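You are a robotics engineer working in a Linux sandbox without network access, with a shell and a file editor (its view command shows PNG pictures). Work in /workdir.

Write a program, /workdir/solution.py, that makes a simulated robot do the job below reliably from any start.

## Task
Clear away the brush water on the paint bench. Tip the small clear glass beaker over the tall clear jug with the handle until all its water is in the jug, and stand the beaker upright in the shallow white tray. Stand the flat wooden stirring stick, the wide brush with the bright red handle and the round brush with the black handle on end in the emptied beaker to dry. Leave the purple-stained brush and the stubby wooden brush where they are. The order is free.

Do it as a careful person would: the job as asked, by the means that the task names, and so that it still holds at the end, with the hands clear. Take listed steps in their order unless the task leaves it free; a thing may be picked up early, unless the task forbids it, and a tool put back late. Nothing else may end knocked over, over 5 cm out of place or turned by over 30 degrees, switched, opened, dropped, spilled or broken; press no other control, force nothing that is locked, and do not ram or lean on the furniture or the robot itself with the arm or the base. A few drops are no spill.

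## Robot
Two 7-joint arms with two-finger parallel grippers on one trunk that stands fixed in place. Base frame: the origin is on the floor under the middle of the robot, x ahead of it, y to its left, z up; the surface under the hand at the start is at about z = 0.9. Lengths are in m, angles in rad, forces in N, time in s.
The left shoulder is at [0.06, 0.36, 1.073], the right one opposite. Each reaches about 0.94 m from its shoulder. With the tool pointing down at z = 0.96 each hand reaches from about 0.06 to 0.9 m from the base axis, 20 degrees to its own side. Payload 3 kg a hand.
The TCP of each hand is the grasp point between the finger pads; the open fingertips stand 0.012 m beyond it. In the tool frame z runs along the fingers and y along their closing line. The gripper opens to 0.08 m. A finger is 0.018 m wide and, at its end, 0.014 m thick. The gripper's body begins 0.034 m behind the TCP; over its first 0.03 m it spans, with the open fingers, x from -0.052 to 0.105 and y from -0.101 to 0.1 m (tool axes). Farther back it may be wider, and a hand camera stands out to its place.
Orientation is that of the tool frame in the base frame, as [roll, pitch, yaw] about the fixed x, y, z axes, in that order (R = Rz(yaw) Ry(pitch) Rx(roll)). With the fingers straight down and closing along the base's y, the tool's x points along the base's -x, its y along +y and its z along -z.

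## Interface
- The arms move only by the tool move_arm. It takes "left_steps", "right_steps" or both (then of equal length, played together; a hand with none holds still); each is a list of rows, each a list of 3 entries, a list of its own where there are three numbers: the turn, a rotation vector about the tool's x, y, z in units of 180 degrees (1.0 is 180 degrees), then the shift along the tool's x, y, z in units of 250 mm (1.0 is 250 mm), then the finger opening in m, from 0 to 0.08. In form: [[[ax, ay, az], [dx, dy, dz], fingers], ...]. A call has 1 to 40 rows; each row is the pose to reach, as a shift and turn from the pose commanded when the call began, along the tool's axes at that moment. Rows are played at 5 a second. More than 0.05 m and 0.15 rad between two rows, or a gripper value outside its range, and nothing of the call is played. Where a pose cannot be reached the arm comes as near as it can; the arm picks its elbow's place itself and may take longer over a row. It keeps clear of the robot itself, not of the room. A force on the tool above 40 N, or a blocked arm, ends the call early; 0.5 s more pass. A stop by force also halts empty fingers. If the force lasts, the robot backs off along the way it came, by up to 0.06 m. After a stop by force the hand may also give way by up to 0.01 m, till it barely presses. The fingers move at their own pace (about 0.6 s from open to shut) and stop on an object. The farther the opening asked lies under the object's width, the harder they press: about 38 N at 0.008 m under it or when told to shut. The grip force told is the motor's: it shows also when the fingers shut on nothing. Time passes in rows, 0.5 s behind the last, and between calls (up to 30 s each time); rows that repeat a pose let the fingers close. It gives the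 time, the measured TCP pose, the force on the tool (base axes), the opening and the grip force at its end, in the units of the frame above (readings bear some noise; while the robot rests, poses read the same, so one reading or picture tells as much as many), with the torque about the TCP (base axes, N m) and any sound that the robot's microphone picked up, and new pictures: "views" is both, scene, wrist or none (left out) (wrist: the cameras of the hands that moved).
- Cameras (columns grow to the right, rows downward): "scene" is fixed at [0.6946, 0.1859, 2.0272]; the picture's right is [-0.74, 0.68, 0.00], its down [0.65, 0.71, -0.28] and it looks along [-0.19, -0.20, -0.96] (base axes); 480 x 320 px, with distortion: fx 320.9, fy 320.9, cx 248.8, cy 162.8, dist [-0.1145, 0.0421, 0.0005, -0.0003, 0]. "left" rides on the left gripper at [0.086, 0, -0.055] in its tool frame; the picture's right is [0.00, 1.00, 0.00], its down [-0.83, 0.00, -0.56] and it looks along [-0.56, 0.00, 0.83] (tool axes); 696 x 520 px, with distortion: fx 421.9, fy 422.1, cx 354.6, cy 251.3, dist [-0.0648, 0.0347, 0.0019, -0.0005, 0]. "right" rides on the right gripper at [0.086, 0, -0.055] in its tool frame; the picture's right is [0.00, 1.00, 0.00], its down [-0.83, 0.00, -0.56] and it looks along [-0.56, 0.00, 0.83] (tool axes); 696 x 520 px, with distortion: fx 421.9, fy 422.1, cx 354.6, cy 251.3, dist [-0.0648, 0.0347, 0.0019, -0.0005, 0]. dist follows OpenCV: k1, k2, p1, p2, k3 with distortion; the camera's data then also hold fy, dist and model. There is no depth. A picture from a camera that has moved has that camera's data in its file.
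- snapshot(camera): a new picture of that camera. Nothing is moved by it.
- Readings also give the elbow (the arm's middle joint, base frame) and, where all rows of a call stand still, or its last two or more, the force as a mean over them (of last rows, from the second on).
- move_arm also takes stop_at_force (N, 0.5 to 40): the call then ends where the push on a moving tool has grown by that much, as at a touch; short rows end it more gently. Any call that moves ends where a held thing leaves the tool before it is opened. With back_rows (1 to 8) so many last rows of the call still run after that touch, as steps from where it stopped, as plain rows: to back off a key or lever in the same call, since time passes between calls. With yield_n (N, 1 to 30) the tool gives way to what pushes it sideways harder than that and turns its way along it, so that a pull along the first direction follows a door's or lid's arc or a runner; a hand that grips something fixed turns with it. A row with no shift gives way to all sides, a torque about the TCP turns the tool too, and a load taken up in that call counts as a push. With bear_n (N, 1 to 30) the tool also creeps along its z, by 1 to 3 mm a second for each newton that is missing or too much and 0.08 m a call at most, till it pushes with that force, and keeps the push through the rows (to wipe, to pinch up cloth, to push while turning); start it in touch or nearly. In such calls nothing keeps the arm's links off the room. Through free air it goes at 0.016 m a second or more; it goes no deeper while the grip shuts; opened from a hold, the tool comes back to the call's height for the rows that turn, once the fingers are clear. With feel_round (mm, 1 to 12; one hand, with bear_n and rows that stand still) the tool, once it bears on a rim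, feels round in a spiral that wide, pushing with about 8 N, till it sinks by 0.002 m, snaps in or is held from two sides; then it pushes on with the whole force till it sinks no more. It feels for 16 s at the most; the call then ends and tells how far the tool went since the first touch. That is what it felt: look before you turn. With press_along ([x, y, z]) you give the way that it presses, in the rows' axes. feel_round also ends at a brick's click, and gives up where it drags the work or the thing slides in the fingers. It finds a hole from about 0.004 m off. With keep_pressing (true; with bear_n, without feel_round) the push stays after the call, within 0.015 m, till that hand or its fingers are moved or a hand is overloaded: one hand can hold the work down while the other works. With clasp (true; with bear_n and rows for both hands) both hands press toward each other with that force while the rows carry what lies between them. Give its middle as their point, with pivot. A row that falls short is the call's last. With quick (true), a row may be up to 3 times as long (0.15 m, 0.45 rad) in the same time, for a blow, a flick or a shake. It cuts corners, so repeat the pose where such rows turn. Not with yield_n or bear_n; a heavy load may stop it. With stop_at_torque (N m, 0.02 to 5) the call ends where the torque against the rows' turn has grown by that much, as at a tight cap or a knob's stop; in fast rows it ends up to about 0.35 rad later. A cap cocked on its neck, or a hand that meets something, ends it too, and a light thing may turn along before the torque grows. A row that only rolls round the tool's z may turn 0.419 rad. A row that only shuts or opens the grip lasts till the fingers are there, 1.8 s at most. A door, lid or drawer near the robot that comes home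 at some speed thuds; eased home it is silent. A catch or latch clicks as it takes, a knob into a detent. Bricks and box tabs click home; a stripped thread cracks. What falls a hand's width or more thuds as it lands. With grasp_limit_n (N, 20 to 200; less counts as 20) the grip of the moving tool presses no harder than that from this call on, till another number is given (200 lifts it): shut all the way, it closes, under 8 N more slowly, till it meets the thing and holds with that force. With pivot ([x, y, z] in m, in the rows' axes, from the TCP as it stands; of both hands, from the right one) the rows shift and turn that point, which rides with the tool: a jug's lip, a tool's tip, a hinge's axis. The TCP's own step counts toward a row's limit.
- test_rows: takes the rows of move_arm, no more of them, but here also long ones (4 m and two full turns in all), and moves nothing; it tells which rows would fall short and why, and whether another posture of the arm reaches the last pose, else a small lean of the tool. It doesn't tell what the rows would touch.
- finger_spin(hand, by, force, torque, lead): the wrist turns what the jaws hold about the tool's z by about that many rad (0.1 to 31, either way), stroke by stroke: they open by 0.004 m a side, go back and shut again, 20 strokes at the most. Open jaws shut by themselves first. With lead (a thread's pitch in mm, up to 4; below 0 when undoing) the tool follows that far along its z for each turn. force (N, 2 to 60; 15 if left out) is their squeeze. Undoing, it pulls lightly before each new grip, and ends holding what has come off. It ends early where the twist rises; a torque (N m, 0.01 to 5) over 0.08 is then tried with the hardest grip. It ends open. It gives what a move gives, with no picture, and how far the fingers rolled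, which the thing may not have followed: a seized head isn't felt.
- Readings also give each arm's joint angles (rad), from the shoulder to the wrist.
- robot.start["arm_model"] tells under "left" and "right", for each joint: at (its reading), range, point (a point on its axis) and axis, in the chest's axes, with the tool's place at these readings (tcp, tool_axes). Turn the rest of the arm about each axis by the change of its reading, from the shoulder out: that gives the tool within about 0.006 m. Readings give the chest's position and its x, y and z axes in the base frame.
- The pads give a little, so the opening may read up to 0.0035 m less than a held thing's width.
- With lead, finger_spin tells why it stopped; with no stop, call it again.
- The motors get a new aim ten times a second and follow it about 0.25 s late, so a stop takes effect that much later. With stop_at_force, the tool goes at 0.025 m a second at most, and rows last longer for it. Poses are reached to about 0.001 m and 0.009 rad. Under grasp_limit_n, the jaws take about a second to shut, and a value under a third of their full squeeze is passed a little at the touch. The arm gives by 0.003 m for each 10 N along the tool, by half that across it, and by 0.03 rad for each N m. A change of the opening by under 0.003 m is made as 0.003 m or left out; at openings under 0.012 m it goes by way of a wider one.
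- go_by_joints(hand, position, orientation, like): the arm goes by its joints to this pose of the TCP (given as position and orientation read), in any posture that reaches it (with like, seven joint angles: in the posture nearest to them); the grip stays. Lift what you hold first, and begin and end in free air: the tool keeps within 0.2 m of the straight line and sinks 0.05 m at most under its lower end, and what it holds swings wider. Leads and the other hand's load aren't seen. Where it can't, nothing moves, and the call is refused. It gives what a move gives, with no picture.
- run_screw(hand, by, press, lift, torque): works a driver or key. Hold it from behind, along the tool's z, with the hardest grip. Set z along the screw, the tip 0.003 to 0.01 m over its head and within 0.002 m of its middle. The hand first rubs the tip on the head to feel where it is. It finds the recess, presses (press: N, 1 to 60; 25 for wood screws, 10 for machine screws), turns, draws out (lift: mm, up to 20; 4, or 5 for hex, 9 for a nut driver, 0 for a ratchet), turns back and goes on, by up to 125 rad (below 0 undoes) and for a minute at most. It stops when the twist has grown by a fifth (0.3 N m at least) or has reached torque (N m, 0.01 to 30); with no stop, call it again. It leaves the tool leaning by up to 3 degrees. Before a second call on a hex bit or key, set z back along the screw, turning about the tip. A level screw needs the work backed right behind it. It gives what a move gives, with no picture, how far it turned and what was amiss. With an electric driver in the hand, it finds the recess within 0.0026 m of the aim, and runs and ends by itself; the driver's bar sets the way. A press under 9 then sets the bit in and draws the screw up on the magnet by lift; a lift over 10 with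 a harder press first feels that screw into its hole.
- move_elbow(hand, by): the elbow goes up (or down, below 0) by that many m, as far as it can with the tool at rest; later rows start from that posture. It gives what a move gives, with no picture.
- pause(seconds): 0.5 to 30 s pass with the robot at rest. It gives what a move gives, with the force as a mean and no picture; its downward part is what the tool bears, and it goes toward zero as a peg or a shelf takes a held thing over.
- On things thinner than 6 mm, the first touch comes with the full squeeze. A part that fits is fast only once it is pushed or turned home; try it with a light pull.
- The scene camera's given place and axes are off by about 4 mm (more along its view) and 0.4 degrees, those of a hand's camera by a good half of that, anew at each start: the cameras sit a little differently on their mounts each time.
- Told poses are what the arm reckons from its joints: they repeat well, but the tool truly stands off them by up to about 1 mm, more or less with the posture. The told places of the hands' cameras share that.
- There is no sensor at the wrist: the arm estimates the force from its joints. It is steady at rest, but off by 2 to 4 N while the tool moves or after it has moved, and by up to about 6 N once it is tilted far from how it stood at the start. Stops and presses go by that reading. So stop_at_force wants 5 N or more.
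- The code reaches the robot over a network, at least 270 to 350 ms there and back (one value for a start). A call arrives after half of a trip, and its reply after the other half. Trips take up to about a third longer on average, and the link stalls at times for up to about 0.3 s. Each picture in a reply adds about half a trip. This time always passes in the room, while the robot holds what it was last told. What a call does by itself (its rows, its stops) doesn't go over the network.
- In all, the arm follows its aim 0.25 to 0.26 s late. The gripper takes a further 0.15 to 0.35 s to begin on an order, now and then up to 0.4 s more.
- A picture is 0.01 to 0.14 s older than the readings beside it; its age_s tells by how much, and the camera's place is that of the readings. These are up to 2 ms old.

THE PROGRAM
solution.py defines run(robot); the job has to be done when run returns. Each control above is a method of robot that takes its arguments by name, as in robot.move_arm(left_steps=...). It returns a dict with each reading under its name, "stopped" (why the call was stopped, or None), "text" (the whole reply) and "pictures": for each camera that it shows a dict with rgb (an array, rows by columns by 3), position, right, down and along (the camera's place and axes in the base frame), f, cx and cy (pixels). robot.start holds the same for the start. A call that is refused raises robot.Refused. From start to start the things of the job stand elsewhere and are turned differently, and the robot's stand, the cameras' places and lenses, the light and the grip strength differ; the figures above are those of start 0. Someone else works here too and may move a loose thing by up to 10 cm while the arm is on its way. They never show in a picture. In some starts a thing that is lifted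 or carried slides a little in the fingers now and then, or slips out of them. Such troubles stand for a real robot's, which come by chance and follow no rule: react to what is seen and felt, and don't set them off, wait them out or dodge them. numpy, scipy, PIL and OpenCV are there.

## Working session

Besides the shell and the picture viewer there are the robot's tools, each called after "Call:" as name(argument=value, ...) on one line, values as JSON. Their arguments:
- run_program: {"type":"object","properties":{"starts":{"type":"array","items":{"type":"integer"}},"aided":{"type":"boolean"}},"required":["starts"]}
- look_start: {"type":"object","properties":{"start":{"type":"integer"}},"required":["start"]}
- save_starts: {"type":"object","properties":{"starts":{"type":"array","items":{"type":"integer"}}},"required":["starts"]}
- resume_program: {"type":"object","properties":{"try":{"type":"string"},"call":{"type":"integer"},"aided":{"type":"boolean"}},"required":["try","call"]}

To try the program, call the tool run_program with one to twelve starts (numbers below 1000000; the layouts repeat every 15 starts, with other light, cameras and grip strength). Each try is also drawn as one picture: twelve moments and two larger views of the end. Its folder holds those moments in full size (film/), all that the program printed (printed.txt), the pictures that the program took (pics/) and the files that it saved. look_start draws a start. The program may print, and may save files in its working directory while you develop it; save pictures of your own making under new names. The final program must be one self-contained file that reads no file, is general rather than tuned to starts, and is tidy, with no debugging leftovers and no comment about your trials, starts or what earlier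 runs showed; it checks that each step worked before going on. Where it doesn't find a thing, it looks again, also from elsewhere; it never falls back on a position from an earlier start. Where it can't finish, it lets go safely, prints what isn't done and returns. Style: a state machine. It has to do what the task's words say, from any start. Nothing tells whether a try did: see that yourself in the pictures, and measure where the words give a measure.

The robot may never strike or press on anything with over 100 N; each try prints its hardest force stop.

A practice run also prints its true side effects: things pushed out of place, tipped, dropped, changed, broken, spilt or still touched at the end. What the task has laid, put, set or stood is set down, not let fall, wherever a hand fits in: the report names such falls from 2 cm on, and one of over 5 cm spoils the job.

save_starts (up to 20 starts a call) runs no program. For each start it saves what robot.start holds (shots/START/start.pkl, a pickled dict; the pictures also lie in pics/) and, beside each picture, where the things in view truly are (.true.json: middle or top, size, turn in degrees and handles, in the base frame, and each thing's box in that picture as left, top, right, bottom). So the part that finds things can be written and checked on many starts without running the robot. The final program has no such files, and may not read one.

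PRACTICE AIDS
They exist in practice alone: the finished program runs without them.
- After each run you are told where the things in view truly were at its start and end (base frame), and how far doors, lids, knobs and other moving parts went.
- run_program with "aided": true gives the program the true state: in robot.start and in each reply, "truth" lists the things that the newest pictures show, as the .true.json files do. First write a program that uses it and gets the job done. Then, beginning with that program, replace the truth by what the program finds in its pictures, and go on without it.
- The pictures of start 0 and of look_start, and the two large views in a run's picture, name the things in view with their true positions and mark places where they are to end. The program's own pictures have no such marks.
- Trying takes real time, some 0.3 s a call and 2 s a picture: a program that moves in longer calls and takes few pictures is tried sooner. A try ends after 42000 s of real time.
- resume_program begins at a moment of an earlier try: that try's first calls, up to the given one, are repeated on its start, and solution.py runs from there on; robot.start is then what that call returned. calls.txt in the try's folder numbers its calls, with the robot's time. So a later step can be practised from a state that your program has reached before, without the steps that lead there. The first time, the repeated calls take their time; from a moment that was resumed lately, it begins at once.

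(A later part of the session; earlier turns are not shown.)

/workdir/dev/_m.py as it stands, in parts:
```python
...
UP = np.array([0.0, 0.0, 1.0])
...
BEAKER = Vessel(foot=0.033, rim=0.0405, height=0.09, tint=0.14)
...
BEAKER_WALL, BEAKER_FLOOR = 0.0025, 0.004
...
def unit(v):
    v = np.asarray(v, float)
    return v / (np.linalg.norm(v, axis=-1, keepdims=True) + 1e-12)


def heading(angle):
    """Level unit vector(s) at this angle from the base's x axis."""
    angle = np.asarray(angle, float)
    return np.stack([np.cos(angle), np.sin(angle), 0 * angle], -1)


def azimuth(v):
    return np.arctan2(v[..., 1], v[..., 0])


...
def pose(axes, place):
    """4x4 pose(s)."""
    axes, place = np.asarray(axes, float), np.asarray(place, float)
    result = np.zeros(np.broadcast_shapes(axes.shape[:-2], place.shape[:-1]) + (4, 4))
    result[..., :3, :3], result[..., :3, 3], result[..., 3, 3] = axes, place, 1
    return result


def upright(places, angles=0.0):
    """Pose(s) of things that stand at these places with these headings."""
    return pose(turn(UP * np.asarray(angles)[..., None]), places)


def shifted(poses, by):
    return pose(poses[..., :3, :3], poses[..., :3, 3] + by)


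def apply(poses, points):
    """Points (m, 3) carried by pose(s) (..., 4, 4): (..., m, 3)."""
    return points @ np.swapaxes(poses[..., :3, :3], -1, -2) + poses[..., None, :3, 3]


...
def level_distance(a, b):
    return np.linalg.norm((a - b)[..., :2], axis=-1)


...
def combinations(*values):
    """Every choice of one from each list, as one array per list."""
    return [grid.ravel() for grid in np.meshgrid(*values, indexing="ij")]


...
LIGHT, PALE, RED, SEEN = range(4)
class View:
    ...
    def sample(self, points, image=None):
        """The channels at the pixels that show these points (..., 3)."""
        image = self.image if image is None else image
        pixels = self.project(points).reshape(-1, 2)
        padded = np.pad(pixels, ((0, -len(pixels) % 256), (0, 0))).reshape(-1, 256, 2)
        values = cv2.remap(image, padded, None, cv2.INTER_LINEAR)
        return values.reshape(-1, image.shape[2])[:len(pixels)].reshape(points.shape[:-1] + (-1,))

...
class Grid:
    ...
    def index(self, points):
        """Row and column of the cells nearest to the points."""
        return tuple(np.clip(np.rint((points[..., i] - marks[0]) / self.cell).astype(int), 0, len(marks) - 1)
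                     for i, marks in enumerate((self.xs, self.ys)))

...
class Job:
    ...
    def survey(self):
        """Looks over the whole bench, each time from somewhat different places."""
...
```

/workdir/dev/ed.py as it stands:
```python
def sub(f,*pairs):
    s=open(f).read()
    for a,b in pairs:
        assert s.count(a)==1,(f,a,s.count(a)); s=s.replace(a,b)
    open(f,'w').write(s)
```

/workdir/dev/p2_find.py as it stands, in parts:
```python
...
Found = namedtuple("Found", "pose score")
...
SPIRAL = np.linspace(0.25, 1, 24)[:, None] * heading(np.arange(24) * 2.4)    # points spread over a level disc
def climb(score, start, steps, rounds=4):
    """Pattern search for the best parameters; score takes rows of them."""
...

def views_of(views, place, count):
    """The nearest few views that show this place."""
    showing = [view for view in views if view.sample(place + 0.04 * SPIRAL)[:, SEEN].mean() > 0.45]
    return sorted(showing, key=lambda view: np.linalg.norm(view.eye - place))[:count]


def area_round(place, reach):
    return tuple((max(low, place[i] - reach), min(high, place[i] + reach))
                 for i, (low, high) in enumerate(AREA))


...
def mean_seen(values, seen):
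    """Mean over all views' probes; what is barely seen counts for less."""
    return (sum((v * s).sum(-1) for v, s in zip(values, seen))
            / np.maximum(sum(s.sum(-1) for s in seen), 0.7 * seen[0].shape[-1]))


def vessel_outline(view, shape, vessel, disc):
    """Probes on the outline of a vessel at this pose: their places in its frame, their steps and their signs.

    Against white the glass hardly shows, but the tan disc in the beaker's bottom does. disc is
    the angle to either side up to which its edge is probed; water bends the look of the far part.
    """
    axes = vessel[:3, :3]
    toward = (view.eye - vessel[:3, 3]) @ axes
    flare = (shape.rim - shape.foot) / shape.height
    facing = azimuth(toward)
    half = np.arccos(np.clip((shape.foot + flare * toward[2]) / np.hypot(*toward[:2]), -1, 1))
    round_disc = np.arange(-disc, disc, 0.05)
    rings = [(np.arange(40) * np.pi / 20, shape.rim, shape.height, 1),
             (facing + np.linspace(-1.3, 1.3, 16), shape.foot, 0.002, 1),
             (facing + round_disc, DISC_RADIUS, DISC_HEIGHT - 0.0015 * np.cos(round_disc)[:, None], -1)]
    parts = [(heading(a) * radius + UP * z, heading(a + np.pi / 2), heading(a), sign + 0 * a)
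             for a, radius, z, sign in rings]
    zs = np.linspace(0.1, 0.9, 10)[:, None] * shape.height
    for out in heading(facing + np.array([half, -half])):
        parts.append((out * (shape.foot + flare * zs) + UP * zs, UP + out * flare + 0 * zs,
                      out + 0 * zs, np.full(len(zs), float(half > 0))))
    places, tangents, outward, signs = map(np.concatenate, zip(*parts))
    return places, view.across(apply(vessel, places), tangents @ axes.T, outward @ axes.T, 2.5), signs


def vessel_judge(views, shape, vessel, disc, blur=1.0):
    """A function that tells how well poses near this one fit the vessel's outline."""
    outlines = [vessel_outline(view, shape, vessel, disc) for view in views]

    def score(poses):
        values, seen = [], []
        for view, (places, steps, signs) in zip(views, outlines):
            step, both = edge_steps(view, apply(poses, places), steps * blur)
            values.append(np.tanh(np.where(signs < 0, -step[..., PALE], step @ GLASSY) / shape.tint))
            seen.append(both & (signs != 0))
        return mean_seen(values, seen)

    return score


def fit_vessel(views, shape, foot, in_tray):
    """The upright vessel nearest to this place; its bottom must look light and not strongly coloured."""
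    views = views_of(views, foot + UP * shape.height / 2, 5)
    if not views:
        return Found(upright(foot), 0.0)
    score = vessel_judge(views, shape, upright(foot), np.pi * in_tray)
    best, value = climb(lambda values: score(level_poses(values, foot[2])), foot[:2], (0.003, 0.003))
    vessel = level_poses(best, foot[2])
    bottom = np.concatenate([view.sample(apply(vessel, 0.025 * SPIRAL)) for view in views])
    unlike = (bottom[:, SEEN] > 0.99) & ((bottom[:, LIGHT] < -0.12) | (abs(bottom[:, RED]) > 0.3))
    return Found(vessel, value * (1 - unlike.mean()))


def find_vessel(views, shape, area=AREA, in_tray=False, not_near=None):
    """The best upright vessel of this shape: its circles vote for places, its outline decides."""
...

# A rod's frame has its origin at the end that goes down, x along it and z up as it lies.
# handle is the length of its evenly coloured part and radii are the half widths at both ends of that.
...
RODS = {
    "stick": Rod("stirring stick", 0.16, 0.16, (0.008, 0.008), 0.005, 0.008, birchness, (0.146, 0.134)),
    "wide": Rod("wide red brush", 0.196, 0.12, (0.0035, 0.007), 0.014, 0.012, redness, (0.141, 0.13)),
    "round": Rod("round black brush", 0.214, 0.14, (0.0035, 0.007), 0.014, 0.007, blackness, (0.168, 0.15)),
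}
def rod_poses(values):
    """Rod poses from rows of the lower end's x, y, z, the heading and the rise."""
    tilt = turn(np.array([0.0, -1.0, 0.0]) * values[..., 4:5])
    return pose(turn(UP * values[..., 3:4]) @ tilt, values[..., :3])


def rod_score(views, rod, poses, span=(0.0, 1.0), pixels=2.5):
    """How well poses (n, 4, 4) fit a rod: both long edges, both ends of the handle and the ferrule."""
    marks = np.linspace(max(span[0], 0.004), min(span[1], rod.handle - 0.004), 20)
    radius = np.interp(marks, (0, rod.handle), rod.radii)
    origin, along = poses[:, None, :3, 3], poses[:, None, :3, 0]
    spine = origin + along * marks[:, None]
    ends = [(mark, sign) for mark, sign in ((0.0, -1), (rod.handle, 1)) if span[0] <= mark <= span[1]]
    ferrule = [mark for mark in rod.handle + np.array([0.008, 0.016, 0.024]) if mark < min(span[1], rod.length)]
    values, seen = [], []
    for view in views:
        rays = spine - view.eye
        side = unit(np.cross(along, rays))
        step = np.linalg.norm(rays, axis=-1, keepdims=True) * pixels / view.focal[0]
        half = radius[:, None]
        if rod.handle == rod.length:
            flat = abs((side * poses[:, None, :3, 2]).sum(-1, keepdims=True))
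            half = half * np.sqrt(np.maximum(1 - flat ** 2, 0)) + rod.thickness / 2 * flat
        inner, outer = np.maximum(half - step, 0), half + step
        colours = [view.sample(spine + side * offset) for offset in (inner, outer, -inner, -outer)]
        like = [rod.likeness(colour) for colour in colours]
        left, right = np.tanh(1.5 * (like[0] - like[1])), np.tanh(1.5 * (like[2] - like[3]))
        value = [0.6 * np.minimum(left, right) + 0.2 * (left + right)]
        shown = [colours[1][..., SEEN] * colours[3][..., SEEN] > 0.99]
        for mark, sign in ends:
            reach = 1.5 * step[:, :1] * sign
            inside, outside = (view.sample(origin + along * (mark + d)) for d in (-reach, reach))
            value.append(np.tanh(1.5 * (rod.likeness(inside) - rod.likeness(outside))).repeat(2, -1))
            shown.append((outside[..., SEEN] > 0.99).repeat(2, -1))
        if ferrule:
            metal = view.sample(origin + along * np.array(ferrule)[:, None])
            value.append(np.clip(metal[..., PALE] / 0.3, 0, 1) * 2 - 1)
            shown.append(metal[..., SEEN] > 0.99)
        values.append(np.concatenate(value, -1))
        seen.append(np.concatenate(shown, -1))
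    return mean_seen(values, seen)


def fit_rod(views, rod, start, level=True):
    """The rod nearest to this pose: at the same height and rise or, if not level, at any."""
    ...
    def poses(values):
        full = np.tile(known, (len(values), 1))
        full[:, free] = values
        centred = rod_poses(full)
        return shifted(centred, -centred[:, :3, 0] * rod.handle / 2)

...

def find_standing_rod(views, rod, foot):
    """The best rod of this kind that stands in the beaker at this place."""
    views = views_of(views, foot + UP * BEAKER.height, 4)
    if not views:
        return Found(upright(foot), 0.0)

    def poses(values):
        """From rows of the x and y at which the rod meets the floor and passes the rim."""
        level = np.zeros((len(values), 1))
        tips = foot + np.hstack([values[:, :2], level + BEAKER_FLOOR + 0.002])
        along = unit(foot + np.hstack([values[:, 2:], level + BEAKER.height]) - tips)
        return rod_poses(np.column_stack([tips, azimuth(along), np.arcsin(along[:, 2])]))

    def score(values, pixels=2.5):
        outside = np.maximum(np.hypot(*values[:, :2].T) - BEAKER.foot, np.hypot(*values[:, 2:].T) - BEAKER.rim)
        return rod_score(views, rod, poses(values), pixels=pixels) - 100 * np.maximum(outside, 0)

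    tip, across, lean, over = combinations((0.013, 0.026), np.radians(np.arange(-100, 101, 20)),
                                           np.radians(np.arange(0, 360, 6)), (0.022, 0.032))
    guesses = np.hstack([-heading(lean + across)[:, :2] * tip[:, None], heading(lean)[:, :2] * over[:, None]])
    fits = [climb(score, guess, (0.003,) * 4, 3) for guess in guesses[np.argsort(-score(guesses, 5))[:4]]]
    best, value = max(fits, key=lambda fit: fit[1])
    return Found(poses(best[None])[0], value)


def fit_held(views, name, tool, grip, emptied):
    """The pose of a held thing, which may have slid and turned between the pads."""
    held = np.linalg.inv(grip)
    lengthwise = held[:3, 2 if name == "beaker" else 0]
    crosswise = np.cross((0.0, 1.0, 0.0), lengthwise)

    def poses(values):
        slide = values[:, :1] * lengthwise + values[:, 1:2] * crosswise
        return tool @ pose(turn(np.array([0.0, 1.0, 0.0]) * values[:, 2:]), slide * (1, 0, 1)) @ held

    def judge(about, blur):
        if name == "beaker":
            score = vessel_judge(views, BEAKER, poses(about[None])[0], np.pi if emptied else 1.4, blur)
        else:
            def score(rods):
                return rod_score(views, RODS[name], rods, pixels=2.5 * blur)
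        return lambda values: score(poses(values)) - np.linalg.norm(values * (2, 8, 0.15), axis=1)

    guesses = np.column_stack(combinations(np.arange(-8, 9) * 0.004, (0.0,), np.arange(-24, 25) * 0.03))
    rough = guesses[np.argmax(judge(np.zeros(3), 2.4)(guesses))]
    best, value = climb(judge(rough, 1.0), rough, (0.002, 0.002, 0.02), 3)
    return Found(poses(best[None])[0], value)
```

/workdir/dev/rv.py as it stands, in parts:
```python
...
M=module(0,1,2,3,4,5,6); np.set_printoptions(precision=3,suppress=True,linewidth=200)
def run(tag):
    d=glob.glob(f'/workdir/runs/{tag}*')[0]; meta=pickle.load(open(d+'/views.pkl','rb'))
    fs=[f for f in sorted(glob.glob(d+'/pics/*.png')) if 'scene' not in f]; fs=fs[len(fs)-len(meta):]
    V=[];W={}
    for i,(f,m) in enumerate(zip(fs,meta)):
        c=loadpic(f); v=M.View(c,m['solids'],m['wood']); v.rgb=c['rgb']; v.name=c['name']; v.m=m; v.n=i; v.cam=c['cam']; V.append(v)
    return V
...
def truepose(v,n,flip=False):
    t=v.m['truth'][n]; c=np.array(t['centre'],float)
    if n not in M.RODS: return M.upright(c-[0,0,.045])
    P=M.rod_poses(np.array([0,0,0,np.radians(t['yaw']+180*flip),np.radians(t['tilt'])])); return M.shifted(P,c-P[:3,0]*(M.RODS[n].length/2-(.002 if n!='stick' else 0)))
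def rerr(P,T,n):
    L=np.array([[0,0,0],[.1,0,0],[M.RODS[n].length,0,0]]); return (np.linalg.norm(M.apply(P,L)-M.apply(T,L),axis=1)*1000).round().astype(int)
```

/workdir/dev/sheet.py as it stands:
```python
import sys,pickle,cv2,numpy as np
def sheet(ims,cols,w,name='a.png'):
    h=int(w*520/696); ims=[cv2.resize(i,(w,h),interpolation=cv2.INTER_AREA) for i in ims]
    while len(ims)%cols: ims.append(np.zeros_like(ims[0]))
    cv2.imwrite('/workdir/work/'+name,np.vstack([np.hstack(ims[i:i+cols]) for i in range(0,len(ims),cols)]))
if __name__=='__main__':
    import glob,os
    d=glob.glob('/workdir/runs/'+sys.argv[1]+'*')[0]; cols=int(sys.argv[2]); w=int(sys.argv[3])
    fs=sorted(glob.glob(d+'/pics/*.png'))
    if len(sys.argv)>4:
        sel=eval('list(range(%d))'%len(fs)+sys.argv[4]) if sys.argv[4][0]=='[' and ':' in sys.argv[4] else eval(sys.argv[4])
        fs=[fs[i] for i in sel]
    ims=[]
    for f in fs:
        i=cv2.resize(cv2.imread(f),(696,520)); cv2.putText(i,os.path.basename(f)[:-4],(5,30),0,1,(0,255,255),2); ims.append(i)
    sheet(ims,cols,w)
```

View /workdir/work/a.png

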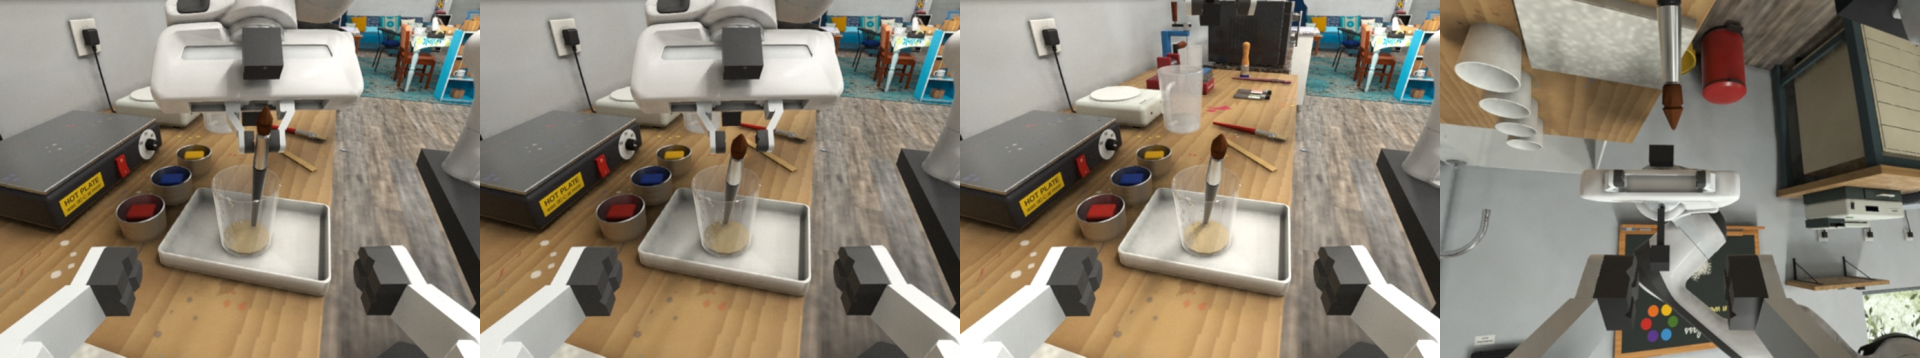

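```bash
cd /workdir/dev; python3 - <<'EOF'
from ed import sub
sub('p2_find.py',
('''def views_of(views, place, count):
    """The nearest few views that show this place."""
    showing = [view for view in views if view.sample(place + 0.04 * SPIRAL)[:, SEEN].mean() > 0.45]
    return sorted(showing, key=lambda view: np.linalg.norm(view.eye - place))[:count]
''','''def views_of(views, place, count):
    """The nearest few views that show this place or, failing any, some of its surroundings."""
    for reach, least in ((0.04, 0.45), (0.09, 0.1)):
        showing = [view for view in views if view.sample(place + reach * SPIRAL)[:, SEEN].mean() > least]
        if showing:
            break
    return sorted(showing, key=lambda view: np.linalg.norm(view.eye - place))[:count]
'''),
("0.7 * seen[0].shape[-1]))","0.4 * min(len(seen), 2) * seen[0].shape[-1]))"),
('''    """The upright vessel nearest to this place; its bottom must look light and not strongly coloured."""''',
 '''    """The upright vessel nearest to this place; on the bench its bottom must look light and plain."""'''),
("    return Found(vessel, value * (1 - unlike.mean()))","    return Found(vessel, value if in_tray else value * (1 - unlike.mean()))"),
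('''# A rod's frame has''','''def wooden_edge(inside, outside):
    """An edge with wood inside it: the raised stick may be lit or shaded, and seen against anything."""
    step = inside - outside
    off_colour = np.maximum(abs(inside[..., PALE] - 0.08) - 0.2, 0) + np.maximum(abs(inside[..., RED] + 0.06) - 0.08, 0)
    return np.clip(1 - 10 * off_colour, 0, 1) * np.maximum(4 * np.hypot(step[..., LIGHT], step[..., PALE]) - 0.3, 0)


# A rod's frame has'''),
('''def rod_score(views, rod, poses, span=(0.0, 1.0), pixels=2.5):
    """How well poses (n, 4, 4) fit a rod: both long edges, both ends of the handle and the ferrule."""
    marks = np.linspace(max(span[0], 0.004), min(span[1], rod.handle - 0.004), 20)
    radius = np.interp(marks, (0, rod.handle), rod.radii)
    origin, along = poses[:, None, :3, 3], poses[:, None, :3, 0]
    spine = origin + along * marks[:, None]
    ends = [(mark, sign) for mark, sign in ((0.0, -1), (rod.handle, 1)) if span[0] <= mark <= span[1]]
    ferrule = [mark for mark in rod.handle + np.array([0.008, 0.016, 0.024]) if mark < min(span[1], rod.length)]
    values, seen = [], []
''','''def rod_score(views, rod, poses, pixels=2.5):
    """How well poses (n, 4, 4) fit a rod: both long edges, both ends of the handle and the ferrule."""
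    def edge(inside, outside):
        if flat and poses[0, 2, 0] > 0.4:
            return np.tanh(1.5 * wooden_edge(inside, outside))
        return np.tanh(1.5 * (rod.likeness(inside) - rod.likeness(outside)))

    flat = rod.handle == rod.length
    marks = np.linspace(0.004, rod.handle - 0.004, 20)
    radius = np.interp(marks, (0, rod.handle), rod.radii)
    origin, along = poses[:, None, :3, 3], poses[:, None, :3, 0]
    spine = origin + along * marks[:, None]
    values, seen = [], []
'''),
('''        if rod.handle == rod.length:
            flat = abs((side * poses[:, None, :3, 2]).sum(-1, keepdims=True))
            half = half * np.sqrt(np.maximum(1 - flat ** 2, 0)) + rod.thickness / 2 * flat
''','''        if flat:
            edgewise = abs((side * poses[:, None, :3, 2]).sum(-1, keepdims=True))
            half = half * np.sqrt(np.maximum(1 - edgewise ** 2, 0)) + rod.thickness / 2 * edgewise
'''),
('''        like = [rod.likeness(colour) for colour in colours]
        left, right = np.tanh(1.5 * (like[0] - like[1])), np.tanh(1.5 * (like[2] - like[3]))
''','''        left, right = edge(*colours[:2]), edge(*colours[2:])
'''),
('''        for mark, sign in ends:
''','''        for mark, sign in ((0.0, -1), (rod.handle, 1)):
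'''),
('''            value.append(np.tanh(1.5 * (rod.likeness(inside) - rod.likeness(outside))).repeat(2, -1))
            shown.append((outside[..., SEEN] > 0.99).repeat(2, -1))
        if ferrule:
            metal = view.sample(origin + along * np.array(ferrule)[:, None])
''','''            value.append(edge(inside, outside).repeat(2, -1))
            shown.append((outside[..., SEEN] > 0.99).repeat(2, -1))
        if not flat:
            metal = view.sample(origin + along * (rod.handle + np.array([[0.008], [0.016], [0.024]])))
'''),
('''        outside = np.maximum(np.hypot(*values[:, :2].T) - BEAKER.foot, np.hypot(*values[:, 2:].T) - BEAKER.rim)
        return rod_score(views, rod, poses(values), pixels=pixels) - 100 * np.maximum(outside, 0)
''','''        """A rod that has come to rest touches the wall with its tip, and the rim."""
        slack = resting - np.column_stack([np.hypot(*values[:, :2].T), np.hypot(*values[:, 2:].T)])
        unlikely = np.maximum(slack, 0) @ (4, 10) + 30 * np.maximum(-slack - 0.003, 0).sum(1)
        return rod_score(views, rod, poses(values), pixels) - unlikely
'''),
('''    tip, across, lean, over = combinations((0.013, 0.026), np.radians(np.arange(-100, 101, 20)),
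                                           np.radians(np.arange(0, 360, 6)), (0.022, 0.032))
''','''    resting = np.array([BEAKER.foot - rod.radii[0] / 2, BEAKER.rim - 0.6 * rod.thickness]) - BEAKER_WALL - 0.001
    tip, across, lean, over = combinations(resting[0] - (0, 0.013), np.radians(np.arange(-100, 101, 20)),
                                           np.radians(np.arange(0, 360, 6)), resting[1] - (0, 0.009))
'''),
("return rod_score(views, RODS[name], rods, pixels=2.5 * blur)","return rod_score(views, RODS[name], rods, 2.5 * blur)"),
)
EOF
cat > t11.py <<'EOF'
from rv import *
import itertools,time
V=run('010')
def one(ix):
    vs=[V[i] for i in ix]; v=vs[-1]; B=truepose(v,'beaker')[:3,3]; o=f'{ix} '
    f=M.find_vessel(vs,M.BEAKER,M.area_round(np.array([.57,.25]),.1),True); o+=f'B {f.score:.2f} {((f.pose[:3,3]-B)*1000).round()[:2]} '
    for n,r in M.RODS.items():
        g=M.find_standing_rod(vs,r,f.pose[:3,3]); T=truepose(v,n); there=T[2,0]>.6 and T[2,3]<.92
        singles=[round(float(M.rod_score([w],r,g.pose[None])[0]),2) for w in M.views_of(vs,B+[0,0,.09],4)]
        o+=f'| {n[0]}{"+" if there else "-"} {g.score:.2f} {max(singles)} {rerr(g.pose,T,n) if there else ""} '
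    print(o)
for ix in [[0,1],[1,8],[6,7],[14,15],[14],[16,17],[17,24],[22,23],[29],[31],[32,33],[33],[35,36],[36,43],[41,42],[45,46],[46,53],[51,52],[57,64],[97,98],[97],[98],list(range(35,45)),list(range(16,26)),list(range(0,10))]: one(ix)
for ix in ([12],[13],[12,13],[28],[29],[28,29],[30,31]):
    v=V[ix[0]]; h,n,g=v.m['hold']; f=M.fit_held([V[i] for i in ix],n,v.m['tools'][h],g,True); T=truepose(V[ix[0]|1],n)
    print('held',ix,n,round(f.score,2),rerr(f.pose,T,n),'nominal',rerr(v.m['tools'][h]@np.linalg.inv(g),T,n))
for i,n in ((10,'stick'),(11,'stick'),(26,'wide'),(27,'wide'),(34,'round'),(96,'round')):
    f=M.fit_rod([V[i]],M.RODS[n],V[i].m['places'][n]); print(i,n,round(f.score,2),rerr(f.pose,truepose(V[i],n),n),'before',rerr(V[i].m['places'][n],truepose(V[i],n),n))
EOF
time python3 t11.py
```

```text
[0, 1] B 0.28 [22. -8.] | s- 0.21 0.21  | w- 0.28 0.28  | r- 0.28 0.28  
[1, 8] B 0.18 [12. 12.] | s- 0.25 0.26  | w- 0.11 0.11  | r- 0.12 0.12  
[6, 7] B 0.54 [-2. -1.] | s- 0.15 0.16  | w- 0.11 0.11  | r- 0.11 0.11  
[14, 15] B 0.46 [2. 4.] | s+ 0.43 0.64 [3 5 9] | w- 0.11 0.28  | r- 0.12 0.28  
[14] B 0.55 [-3.  1.] | s+ 0.71 0.74 [37 12 22] | w- 0.16 0.17  | r- 0.15 0.15  
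[16, 17] B 0.46 [-3.  2.] | s+ 0.77 0.84 [2 3 4] | w- 0.11 0.11  | r- 0.12 0.12  
[17, 24] B 0.46 [-3.  1.] | s+ 0.68 0.75 [2 2 4] | w- 0.11 0.11  | r- 0.12 0.13  
[22, 23] B 0.48 [-3. -1.] | s+ 0.78 0.84 [34 15 26] | w- 0.11 0.11  | r- 0.12 0.12  
[29] B 0.56 [-3. -0.] | s+ 0.84 0.84 [27  8  7] | w- 0.18 0.18  | r- 0.11 0.11  
[31] B 0.56 [-3. -0.] | s+ 0.84 0.84 [19  5  6] | w- 0.23 0.23  | r- 0.11 0.11  
[32, 33] B 0.43 [-2. -0.] | s+ 0.64 0.86 [24  5  6] | w+ 0.61 0.83 [31  5 39] | r- 0.20 0.33  
[33] B 0.43 [-2. -0.] | s+ 0.86 0.86 [24  6  4] | w+ 0.77 0.84 [30  4 35] | r- 0.20 0.2  
[35, 36] B 0.40 [-1.  2.] | s+ 0.51 0.83 [11  6  4] | w+ 0.36 0.65 [4 3 5] | r- 0.15 0.19  
[36, 43] B 0.39 [-1.  1.] | s+ 0.55 0.77 [36 48 92] | w+ 0.48 0.77 [2 5 9] | r- 0.11 0.18  
[41, 42] B 0.44 [-2. -1.] | s+ 0.64 0.81 [ 34  71 133] | w+ 0.67 0.76 [11  9 22] | r- 0.21 0.28  
[45, 46] B 0.36 [-1.  2.] | s+ 0.58 0.88 [20  8 11] | w+ 0.57 0.65 [ 2  7 13] | r- 0.13 0.15  
[46, 53] B 0.38 [-2.  1.] | s+ 0.43 0.71 [ 40  57 108] | w+ 0.64 0.8 [25  9 36] | r- 0.15 0.18  
[51, 52] B 0.47 [-2. -0.] | s+ 0.37 0.76 [ 31  70 123] | w+ 0.58 0.59 [ 9  8 18] | r- 0.20 0.24  
[57, 64] B 0.46 [-1.  1.] | s+ 0.54 0.75 [ 37  56 105] | w+ 0.53 0.77 [8 6 6] | r- 0.12 0.2  
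[97, 98] B 0.38 [-2.  2.] | s+ 0.43 0.79 [23  4  9] | w+ 0.45 0.58 [3 3 4] | r- 0.14 0.2  
[97] B 0.52 [-3. -3.] | s+ 0.22 0.26 [ 23  76 135] | w+ 0.56 0.59 [ 3  6 12] | r- 0.19 0.19  
[98] B 0.45 [-2.  2.] | s+ 0.85 0.85 [25  5 14] | w+ 0.80 0.87 [31  5 38] | r- 0.22 0.22  
[35, 36, 37, 38, 39, 40, 41, 42, 43, 44] B 0.38 [-1.  1.] | s+ 0.34 0.85 [26  5 15] | w+ 0.52 0.77 [3 2 3] | r- 0.13 0.14  
[16, 17, 18, 19, 20, 21, 22, 23, 24, 25] B 0.45 [-3.  1.] | s+ 0.70 0.86 [2 3 3] | w- 0.09 0.11  | r- 0.09 0.11  
[0, 1, 2, 3, 4, 5, 6, 7, 8, 9] B 0.50 [-2.  0.] | s- 0.12 0.17  | w- 0.11 0.11  | r- 0.11 0.11  
held [12] stick 0.2 [5 5 5] nominal [3 3 3]
held [13] stick 0.87 [4 4 4] nominal [3 3 3]
held [12, 13] stick 0.59 [7 6 6] nominal [3 3 3]
held [28] wide 0.89 [3 3 3] nominal [6 6 6]
held [29] wide 0.89 [5 5 5] nominal [6 6 6]
held [28, 29] wide 0.88 [4 4 3] nominal [6 6 6]
held [30, 31] wide 0.84 [4 4 5] nominal [4 4 4]
10 stick 0.67 [3 3 3] before [3 3 3]
11 stick 0.52 [2 2 3] before [3 3 3]
26 wide 0.93 [7 7 7] before [1 1 1]
27 wide 0.9 [5 5 5] before [7 7 7]
34 round 0.78 [14 14 14] before [4 3 3]
96 round 0.88 [9 8 8] before [5 5 4]
real	0m21.399s
user	0m20.853s
sys	0m0.736s
```

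```bash
cd /workdir/dev; python3 - <<'EOF'
from ed import sub
s=open('p2_find.py').read()
a=s.index('def find_standing_rod'); b=s.index('def fit_held')
s=s[:a]+'''def find_standing_rod(views, rod, foot, expected=None):
    """The best rod of this kind that stands in the beaker at this place; rather near the expected pose."""
    views = views_of(views, foot + UP * BEAKER.height, 4)
    if not views:
        return Found(upright(foot), 0.0)
    heights = np.array([BEAKER_FLOOR + 0.002, BEAKER.height])
    resting = np.array([BEAKER.foot - rod.radii[0] / 2, BEAKER.rim - 0.6 * rod.thickness]) - BEAKER_WALL - 0.001

    def poses(values):
        """From rows of the x and y at which the rod meets the floor and passes the rim."""
        tips, passes = np.insert(values.reshape(-1, 2, 2), 2, heights, -1).swapaxes(0, 1)
        along = unit(passes - tips)
        return rod_poses(np.column_stack([foot + tips, azimuth(along), np.arcsin(along[:, 2])]))

    def score(values, pixels=2.5):
        """A rod that has come to rest touches the wall with its tip, and the rim."""
        places = values.reshape(-1, 2, 2)
        slack = resting - np.linalg.norm(places, axis=-1)
        unlikely = np.maximum(slack, 0) @ (4, 10) + 30 * np.maximum(-slack - 0.003, 0).sum(1)
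        if expected is not None:
            tip, along = expected[:3, 3] - foot, expected[:3, 0]
            unlikely += 4 * level_distance(places, (tip + np.outer(heights - tip[2], along / along[2]))[:, :2]).sum(1)
        return rod_score(views, rod, poses(values), pixels) - unlikely

    tip, across, lean, over = combinations(resting[0] - (0, 0.013), np.radians(np.arange(-100, 101, 20)),
                                           np.radians(np.arange(0, 360, 6)), resting[1] - (0, 0.009))
    guesses = np.hstack([-heading(lean + across)[:, :2] * tip[:, None], heading(lean)[:, :2] * over[:, None]])
    fits = [climb(score, guess, (0.003,) * 4, 3) for guess in guesses[np.argsort(-score(guesses, 5))[:4]]]
    best = poses(max(fits, key=lambda fit: fit[1])[0][None])
    return Found(best[0], rod_score(views, rod, best)[0])


'''+s[b:]
open('p2_find.py','w').write(s)
sub('p2_find.py',
('def vessel_outline(view, shape, vessel, disc):','def vessel_outline(view, shape, vessel, disc, glass):'),
('''    Against white the glass hardly shows, but the tan disc in the beaker's bottom does. disc is
    the angle to either side up to which its edge is probed; water bends the look of the far part.
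''','''    Against white the glass hardly shows, but the tan disc in the beaker's bottom does. disc is
    the angle to either side up to which its edge is probed: water bends the look of the far part.
'''),
("    return places, view.across(apply(vessel, places), tangents @ axes.T, outward @ axes.T, 2.5), signs\n",
 "    steps = view.across(apply(vessel, places), tangents @ axes.T, outward @ axes.T, 2.5)\n    return places, steps, signs if glass else np.minimum(signs, 0)\n"),
('def vessel_judge(views, shape, vessel, disc, blur=1.0):','def vessel_judge(views, shape, vessel, disc, glass=True, blur=1.0):'),
('vessel_outline(view, shape, vessel, disc) for','vessel_outline(view, shape, vessel, disc, glass) for'),
('upright(foot), np.pi * in_tray)','upright(foot), np.pi * in_tray, not in_tray)'),
('np.pi if emptied else 1.4, blur)','np.pi if emptied else 1.4, blur=blur)'),
)
EOF
cat > t12.py <<'EOF'
from rv import *
V=run('010')
for i,n in ((26,'wide'),(27,'wide'),(34,'round'),(96,'round')):
    T=truepose(V[i],n); f=M.fit_rod([V[i]],M.RODS[n],V[i].m['places'][n]); r=M.RODS[n]; d=((f.pose[:3,3]-T[:3,3])@T[:3,0])
    P=M.shifted(f.pose,-d*T[:3,0]); xs=np.arange(-18,19,3)*.001
    print(i,n,round(d*1000),M.rod_score([V[i]],r,np.array([M.shifted(P,x*T[:3,0]) for x in xs])).round(2))
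    c=V[i].sample(M.apply(P,np.array([[r.handle+x,0,0] for x in np.arange(-12,40,4)*.001]))); print('   like',r.likeness(c).round(1),'pale',c[:,1].round(1))
EOF
python3 t12.py
```

```text
26 wide -7 [0.63 0.63 0.8  0.8  0.92 0.8  0.74 0.73 0.67 0.66 0.6  0.58 0.51]
   like [1. 1. 0. 0. 0. 0. 0. 0. 0. 0. 0. 0. 0.] pale [-0.9 -0.8  0.5  0.5  0.5  0.5  0.5  0.5  0.5  0.5  0.5  0.5  0.5]
27 wide -4 [0.65 0.67 0.67 0.8  0.79 0.88 0.71 0.68 0.61 0.57 0.48 0.42 0.33]
   like [1.  1.  0.6 0.  0.  0.  0.  0.  0.  0.  0.  0.  0. ] pale [-0.8 -0.8 -0.3  0.5  0.5  0.5  0.5  0.5  0.5  0.5  0.5  0.5  0.5]
34 round -14 [0.76 0.77 0.72 0.83 0.88 0.69 0.67 0.63 0.6  0.59 0.54 0.42 0.34]
   like [0.6 1.  0.  0.  0.  0.  0.  0.  0.  0.  0.  0.  0. ] pale [0.6 0.6 0.6 0.6 0.6 0.6 0.6 0.6 0.6 0.6 0.6 0.6 0.6]
96 round -8 [0.72 0.73 0.7  0.88 0.88 0.69 0.67 0.63 0.59 0.59 0.53 0.41 0.36]
   like [0.9 1.  0.  0.  0.  0.  0.  0.  0.  0.  0.  0.  0. ] pale [0.6 0.5 0.6 0.5 0.5 0.5 0.5 0.5 0.5 0.5 0.5 0.5 0.5]
```

```bash
cd /workdir/dev; cat > t12.py <<'EOF'
from rv import *
for n in ('wide','round'):
    r=M.RODS[n]; E=[]
    for s in range(15,30):
        P,T=survey(s); W=views(M,P); c=np.r_[T[n][0],.907]; u=M.heading(T[n][1]); f=M.fit_rod(W,r,M.upright(c-u*r.length/2,T[n][1]))
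        xs=np.arange(-.015,.16,.0005)
        for v in M.views_of(W,c,3):
            g=M.fit_rod([v],r,f.pose); col=v.sample(M.apply(g.pose,np.outer(xs,[1,0,0])))
            if col[:,3].min()<.99: continue
            l=r.likeness(col)>.5; l=M.ndimage.binary_closing(l,np.ones(7)); lab,_=M.ndimage.label(l); k=xs[lab==lab[150]]
            if lab[150]: E.append([k[-1]-k[0],(M.apply(g.pose,np.array([[k[0],0,0]]))[0]-c)@u])
    print(n,np.percentile(E,[20,50,80],axis=0).T)
EOF
python3 t12.py
```

```text
wide [[ 0.114  0.115  0.116]
 [-0.096 -0.095 -0.093]]
round [[ 0.132  0.133  0.135]
 [-0.107 -0.103 -0.102]]
```

```bash
cd /workdir/dev; wc -l p*.py debug.py; cat p0_head.py p1_view.py
```

```text
  158 p0_head.py
  104 p1_view.py
  399 p2_find.py
  111 p3_bench.py
  186 p4_arm.py
  349 p5_plan.py
  394 p6_job.py
   76 debug.py
 1777 total
"""Clear away the brush water.

A state machine for a two-armed robot. It surveys the bench with the hand
cameras, pinches the beaker by its wall, empties it into the jug, stands it in
the tray and then stands the stick and the two brushes in it, bristles up.
Every thing is looked at again just before it is approached, every path is
checked against a model of the bench and of both arms, and every step is
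checked by eye or by touch before the next one begins.
"""
import itertools
from collections import Counter, namedtuple
from enum import Enum, auto

import cv2
import numpy as np
from scipy import ndimage
from scipy.spatial import cKDTree
from scipy.spatial.transform import Rotation

TABLE = 0.9
UP = np.array([0.0, 0.0, 1.0])
HANDS = ("right", "left")
OTHER = {"right": "left", "left": "right"}
AREA = ((0.38, 1.04), (-0.82, 0.62))    # x and y range in which things are sought
SHOULDERS = {"right": np.array([0.06, -0.36, 1.073]), "left": np.array([0.06, 0.36, 1.073])}
WIDE_OPEN, AJAR = 0.08, 0.034           # finger openings

Vessel = namedtuple("Vessel", "foot rim height tint")
BEAKER = Vessel(foot=0.033, rim=0.0405, height=0.09, tint=0.14)
JUG = Vessel(foot=0.045, rim=0.052, height=0.14, tint=0.2)
BEAKER_WALL, BEAKER_FLOOR = 0.0025, 0.004
TRAY = (0.2, 0.14, 0.025)               # length, width, height
TRAY_FLOOR = 0.004
DISC_RADIUS, DISC_HEIGHT = 0.03, 0.0045  # the tan layer in the beaker's bottom
HANDLE_REACH = 0.087                    # from the jug's axis to the bar of its handle


class Trouble(Exception):
    """A step did not go as planned."""


# ---------------------------------------------------------------- geometry

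def unit(v):
    v = np.asarray(v, float)
    return v / (np.linalg.norm(v, axis=-1, keepdims=True) + 1e-12)


def heading(angle):
    """Level unit vector(s) at this angle from the base's x axis."""
    angle = np.asarray(angle, float)
    return np.stack([np.cos(angle), np.sin(angle), 0 * angle], -1)


def azimuth(v):
    return np.arctan2(v[..., 1], v[..., 0])


def wrap(angle):
    return (angle + np.pi) % (2 * np.pi) - np.pi


def turn(vector):
    """Rotation matrices of rotation vectors, of any leading shape."""
    vector = np.asarray(vector, float)
    flat = Rotation.from_rotvec(vector.reshape(-1, 3)).as_matrix()
    return flat.reshape(vector.shape[:-1] + (3, 3))


def turn_vector(matrix):
    flat = Rotation.from_matrix(matrix.reshape(-1, 3, 3)).as_rotvec()
    return flat.reshape(matrix.shape[:-2] + (3,))


def axes_from(z, x):
    """Frame(s) with this z axis and the x axis nearest to x."""
    z, x = np.broadcast_arrays(unit(z), np.asarray(x, float))
    y = unit(np.cross(z, x))
    return np.stack([np.cross(y, z), y, z], -1)


def pose(axes, place):
    """4x4 pose(s)."""
    axes, place = np.asarray(axes, float), np.asarray(place, float)
    result = np.zeros(np.broadcast_shapes(axes.shape[:-2], place.shape[:-1]) + (4, 4))
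    result[..., :3, :3], result[..., :3, 3], result[..., 3, 3] = axes, place, 1
    return result


def upright(places, angles=0.0):
    """Pose(s) of things that stand at these places with these headings."""
    return pose(turn(UP * np.asarray(angles)[..., None]), places)


def shifted(poses, by):
    return pose(poses[..., :3, :3], poses[..., :3, 3] + by)


def apply(poses, points):
    """Points (m, 3) carried by pose(s) (..., 4, 4): (..., m, 3)."""
    return points @ np.swapaxes(poses[..., :3, :3], -1, -2) + poses[..., None, :3, 3]


def gap(a, b):
    """Distance and angle between poses."""
    angle = turn_vector(np.swapaxes(a[..., :3, :3], -1, -2) @ b[..., :3, :3])
    return np.linalg.norm(a[..., :3, 3] - b[..., :3, 3], axis=-1), np.linalg.norm(angle, axis=-1)


def level_distance(a, b):
    return np.linalg.norm((a - b)[..., :2], axis=-1)


def shoulder_distances(points):
    return np.array([level_distance(points, shoulder) for shoulder in SHOULDERS.values()])


def resample(poses, step, swing):
    """The path after its first pose, in steps of at most this length and angle."""
    parts = []
    for a, b in zip(poses, poses[1:]):
        distance, angle = gap(a, b)
        count = max(int(np.ceil(max(distance / step, angle / swing))), 1)
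        shares = np.arange(1, count + 1)[:, None] / count
        twist = turn_vector(a[:3, :3].T @ b[:3, :3])
        parts.append(pose(a[:3, :3] @ turn(shares * twist), a[:3, 3] + shares * (b - a)[:3, 3]))
    return np.concatenate(parts)


def combinations(*values):
    """Every choice of one from each list, as one array per list."""
    return [grid.ravel() for grid in np.meshgrid(*values, indexing="ij")]


def box_corners(low, high):
    return np.array(list(itertools.product(*zip(low, high))))


def finger_boxes(opening):
    """Tips and stems of both fingers, as (low, high) corners in the tool frame."""
    boxes = []
    for side in (1, -1):
        for half, thick, back, front in ((0.009, 0.015, -0.01, 0.012), (0.011, 0.026, -0.034, -0.01)):
            ys = sorted((side * opening / 2, side * (opening / 2 + thick)))
            boxes.append(((-half, ys[0], back), (half, ys[1], front)))
    return boxes


def hand_boxes(opening):
    """The fingers, the gripper's body, the box on its back, the camera and the last link."""
    return finger_boxes(opening) + [
        ((-0.024, -0.103, -0.06), (0.024, 0.103, -0.034)),
        ((-0.032, -0.103, -0.1), (0.032, 0.103, -0.06)),
        ((-0.055, -0.018, -0.08), (0.0, 0.018, -0.04)),
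        ((0.0, -0.021, -0.087), (0.112, 0.021, -0.038)),
        ((-0.08, -0.05, -0.16), (0.08, 0.05, -0.1))]


# ---------------------------------------------------------------- pictures

LIGHT, PALE, RED, SEEN = range(4)


class View:
    """A hand camera's picture, with its colours told relative to the bench's wood.

    The channels are logarithmic: LIGHT is brightness, with soft shadows evened out,
    PALE is blue over red (0 on wood, about 0.55 on anything grey) and RED is red over
    green. SEEN is 0 outside the picture and behind the solids given, the robot's parts.
    """

    def __init__(self, picture, solids, wood=None):
        self.eye = np.array(picture["position"], float)
        axes = np.array([picture[name] for name in ("right", "down", "along")], float).T
        self.axes = Rotation.from_matrix(axes).as_matrix()
        self.focal = np.array([picture["f"], picture.get("fy", picture["f"])])
        self.centre = np.array([picture["cx"], picture["cy"]])
        self.distortion = picture.get("dist", np.zeros(5))
        smooth = cv2.GaussianBlur(np.asarray(picture["rgb"], np.float32), (0, 0), 0.9)
        r, g, b = np.moveaxis(np.log(smooth + 8), -1, 0)
        seen = np.ones(r.shape, np.uint8)
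        for corners in solids:
            if ((corners - self.eye) @ self.axes[:, 2]).min() > 0.01:
                cv2.fillConvexPoly(seen, cv2.convexHull(self.project(corners).astype(np.int32)), 0)
        self.image = np.dstack([(r + g + b) / 3, b - r, r - g, seen]).astype(np.float32)
        self.wood = self._wood_colour(wood)
        self.image[..., :SEEN] -= self.wood
        self.image[..., LIGHT] -= self._shade()

    def _shade(self):
        """The brightness of the wood round each pixel."""
        light, pale, red, seen = np.moveaxis(self.image[::4, ::4], -1, 0)
        wood = seen * (abs(pale) < 0.17) * (abs(red) < 0.1) * (abs(light) < 0.9)
        total, weight = (cv2.GaussianBlur(values, (0, 0), 12) for values in (wood * light, wood))
        return cv2.resize(total / (weight + 0.02), self.image.shape[1::-1])

    def _wood_colour(self, guess):
        colours = self.sample(Grid(((0.55, 0.95), AREA[1]), 0.005).points(TABLE))
        colours = colours[colours[..., SEEN] > 0.99, :SEEN]
        wood = np.median(colours, 0) if guess is None else guess
        for _ in range(3):
            alike = colours[(np.abs(colours - wood) < (0.5, 0.12, 0.07)).all(1)]
            if len(alike) > 150:
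                wood = np.median(alike, 0)
        return wood

    def project(self, points):
        """Pixel coordinates; far outside the picture for what the lens can't see."""
        local = ((points - self.eye) @ self.axes).astype(np.float32)
        depth = np.maximum(local[..., 2], 1e-3)
        x, y = np.clip(local[..., 0] / depth, -2, 2), np.clip(local[..., 1] / depth, -2, 2)
        k1, k2, p1, p2, k3 = map(float, self.distortion)
        r2 = x * x + y * y
        radial = 1 + r2 * (k1 + r2 * (k2 + r2 * k3))
        radial = np.maximum(radial, 0.7)
        bent = np.stack([x * radial + 2 * p1 * x * y + p2 * (r2 + 2 * x * x),
                         y * radial + 2 * p2 * x * y + p1 * (r2 + 2 * y * y)], -1)
        return (bent * self.focal + self.centre).astype(np.float32)

    def sample(self, points, image=None):
        """The channels at the pixels that show these points (..., 3)."""
        image = self.image if image is None else image
        pixels = self.project(points).reshape(-1, 2)
        padded = np.pad(pixels, ((0, -len(pixels) % 256), (0, 0))).reshape(-1, 256, 2)
        values = cv2.remap(image, padded, None, cv2.INTER_LINEAR)
        return values.reshape(-1, image.shape[2])[:len(pixels)].reshape(points.shape[:-1] + (-1,))

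    def across(self, points, tangents, outward, pixels):
        """Steps of so many pixels across an outline, pointing out of the thing."""
        rays = points - self.eye
        normals = unit(np.cross(tangents, rays))
        normals *= np.where((normals * outward).sum(-1, keepdims=True) < 0, -1, 1)
        return normals * np.linalg.norm(rays, axis=-1, keepdims=True) * pixels / self.focal[0]


class Grid:
    """Square cells over a part of the bench; rows run along x and columns along y."""

    def __init__(self, area, cell):
        self.cell = cell
        self.xs, self.ys = (np.arange(low, high, cell) for low, high in area)
        self.shape = (len(self.xs), len(self.ys))

    def points(self, z):
        return np.stack(np.broadcast_arrays(self.xs[:, None], self.ys[None, :], z), -1)

    def index(self, points):
        """Row and column of the cells nearest to the points."""
        return tuple(np.clip(np.rint((points[..., i] - marks[0]) / self.cell).astype(int), 0, len(marks) - 1)
                     for i, marks in enumerate((self.xs, self.ys)))

    def offsets(self, reach):
        """The x and y of the cells of a filter kernel."""
        steps = np.arange(-round(reach / self.cell), round(reach / self.cell) + 1) * self.cell
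        return np.meshgrid(steps, steps, indexing="ij")

    def peaks(self, scores, count, apart):
        """(row, column) of the best local maxima."""
        tops = np.argwhere(scores == ndimage.maximum_filter(scores, int(2 * apart / self.cell) | 1))
        return [tuple(top) for top in tops[np.argsort(-scores[tuple(tops.T)])[:count]]]
```

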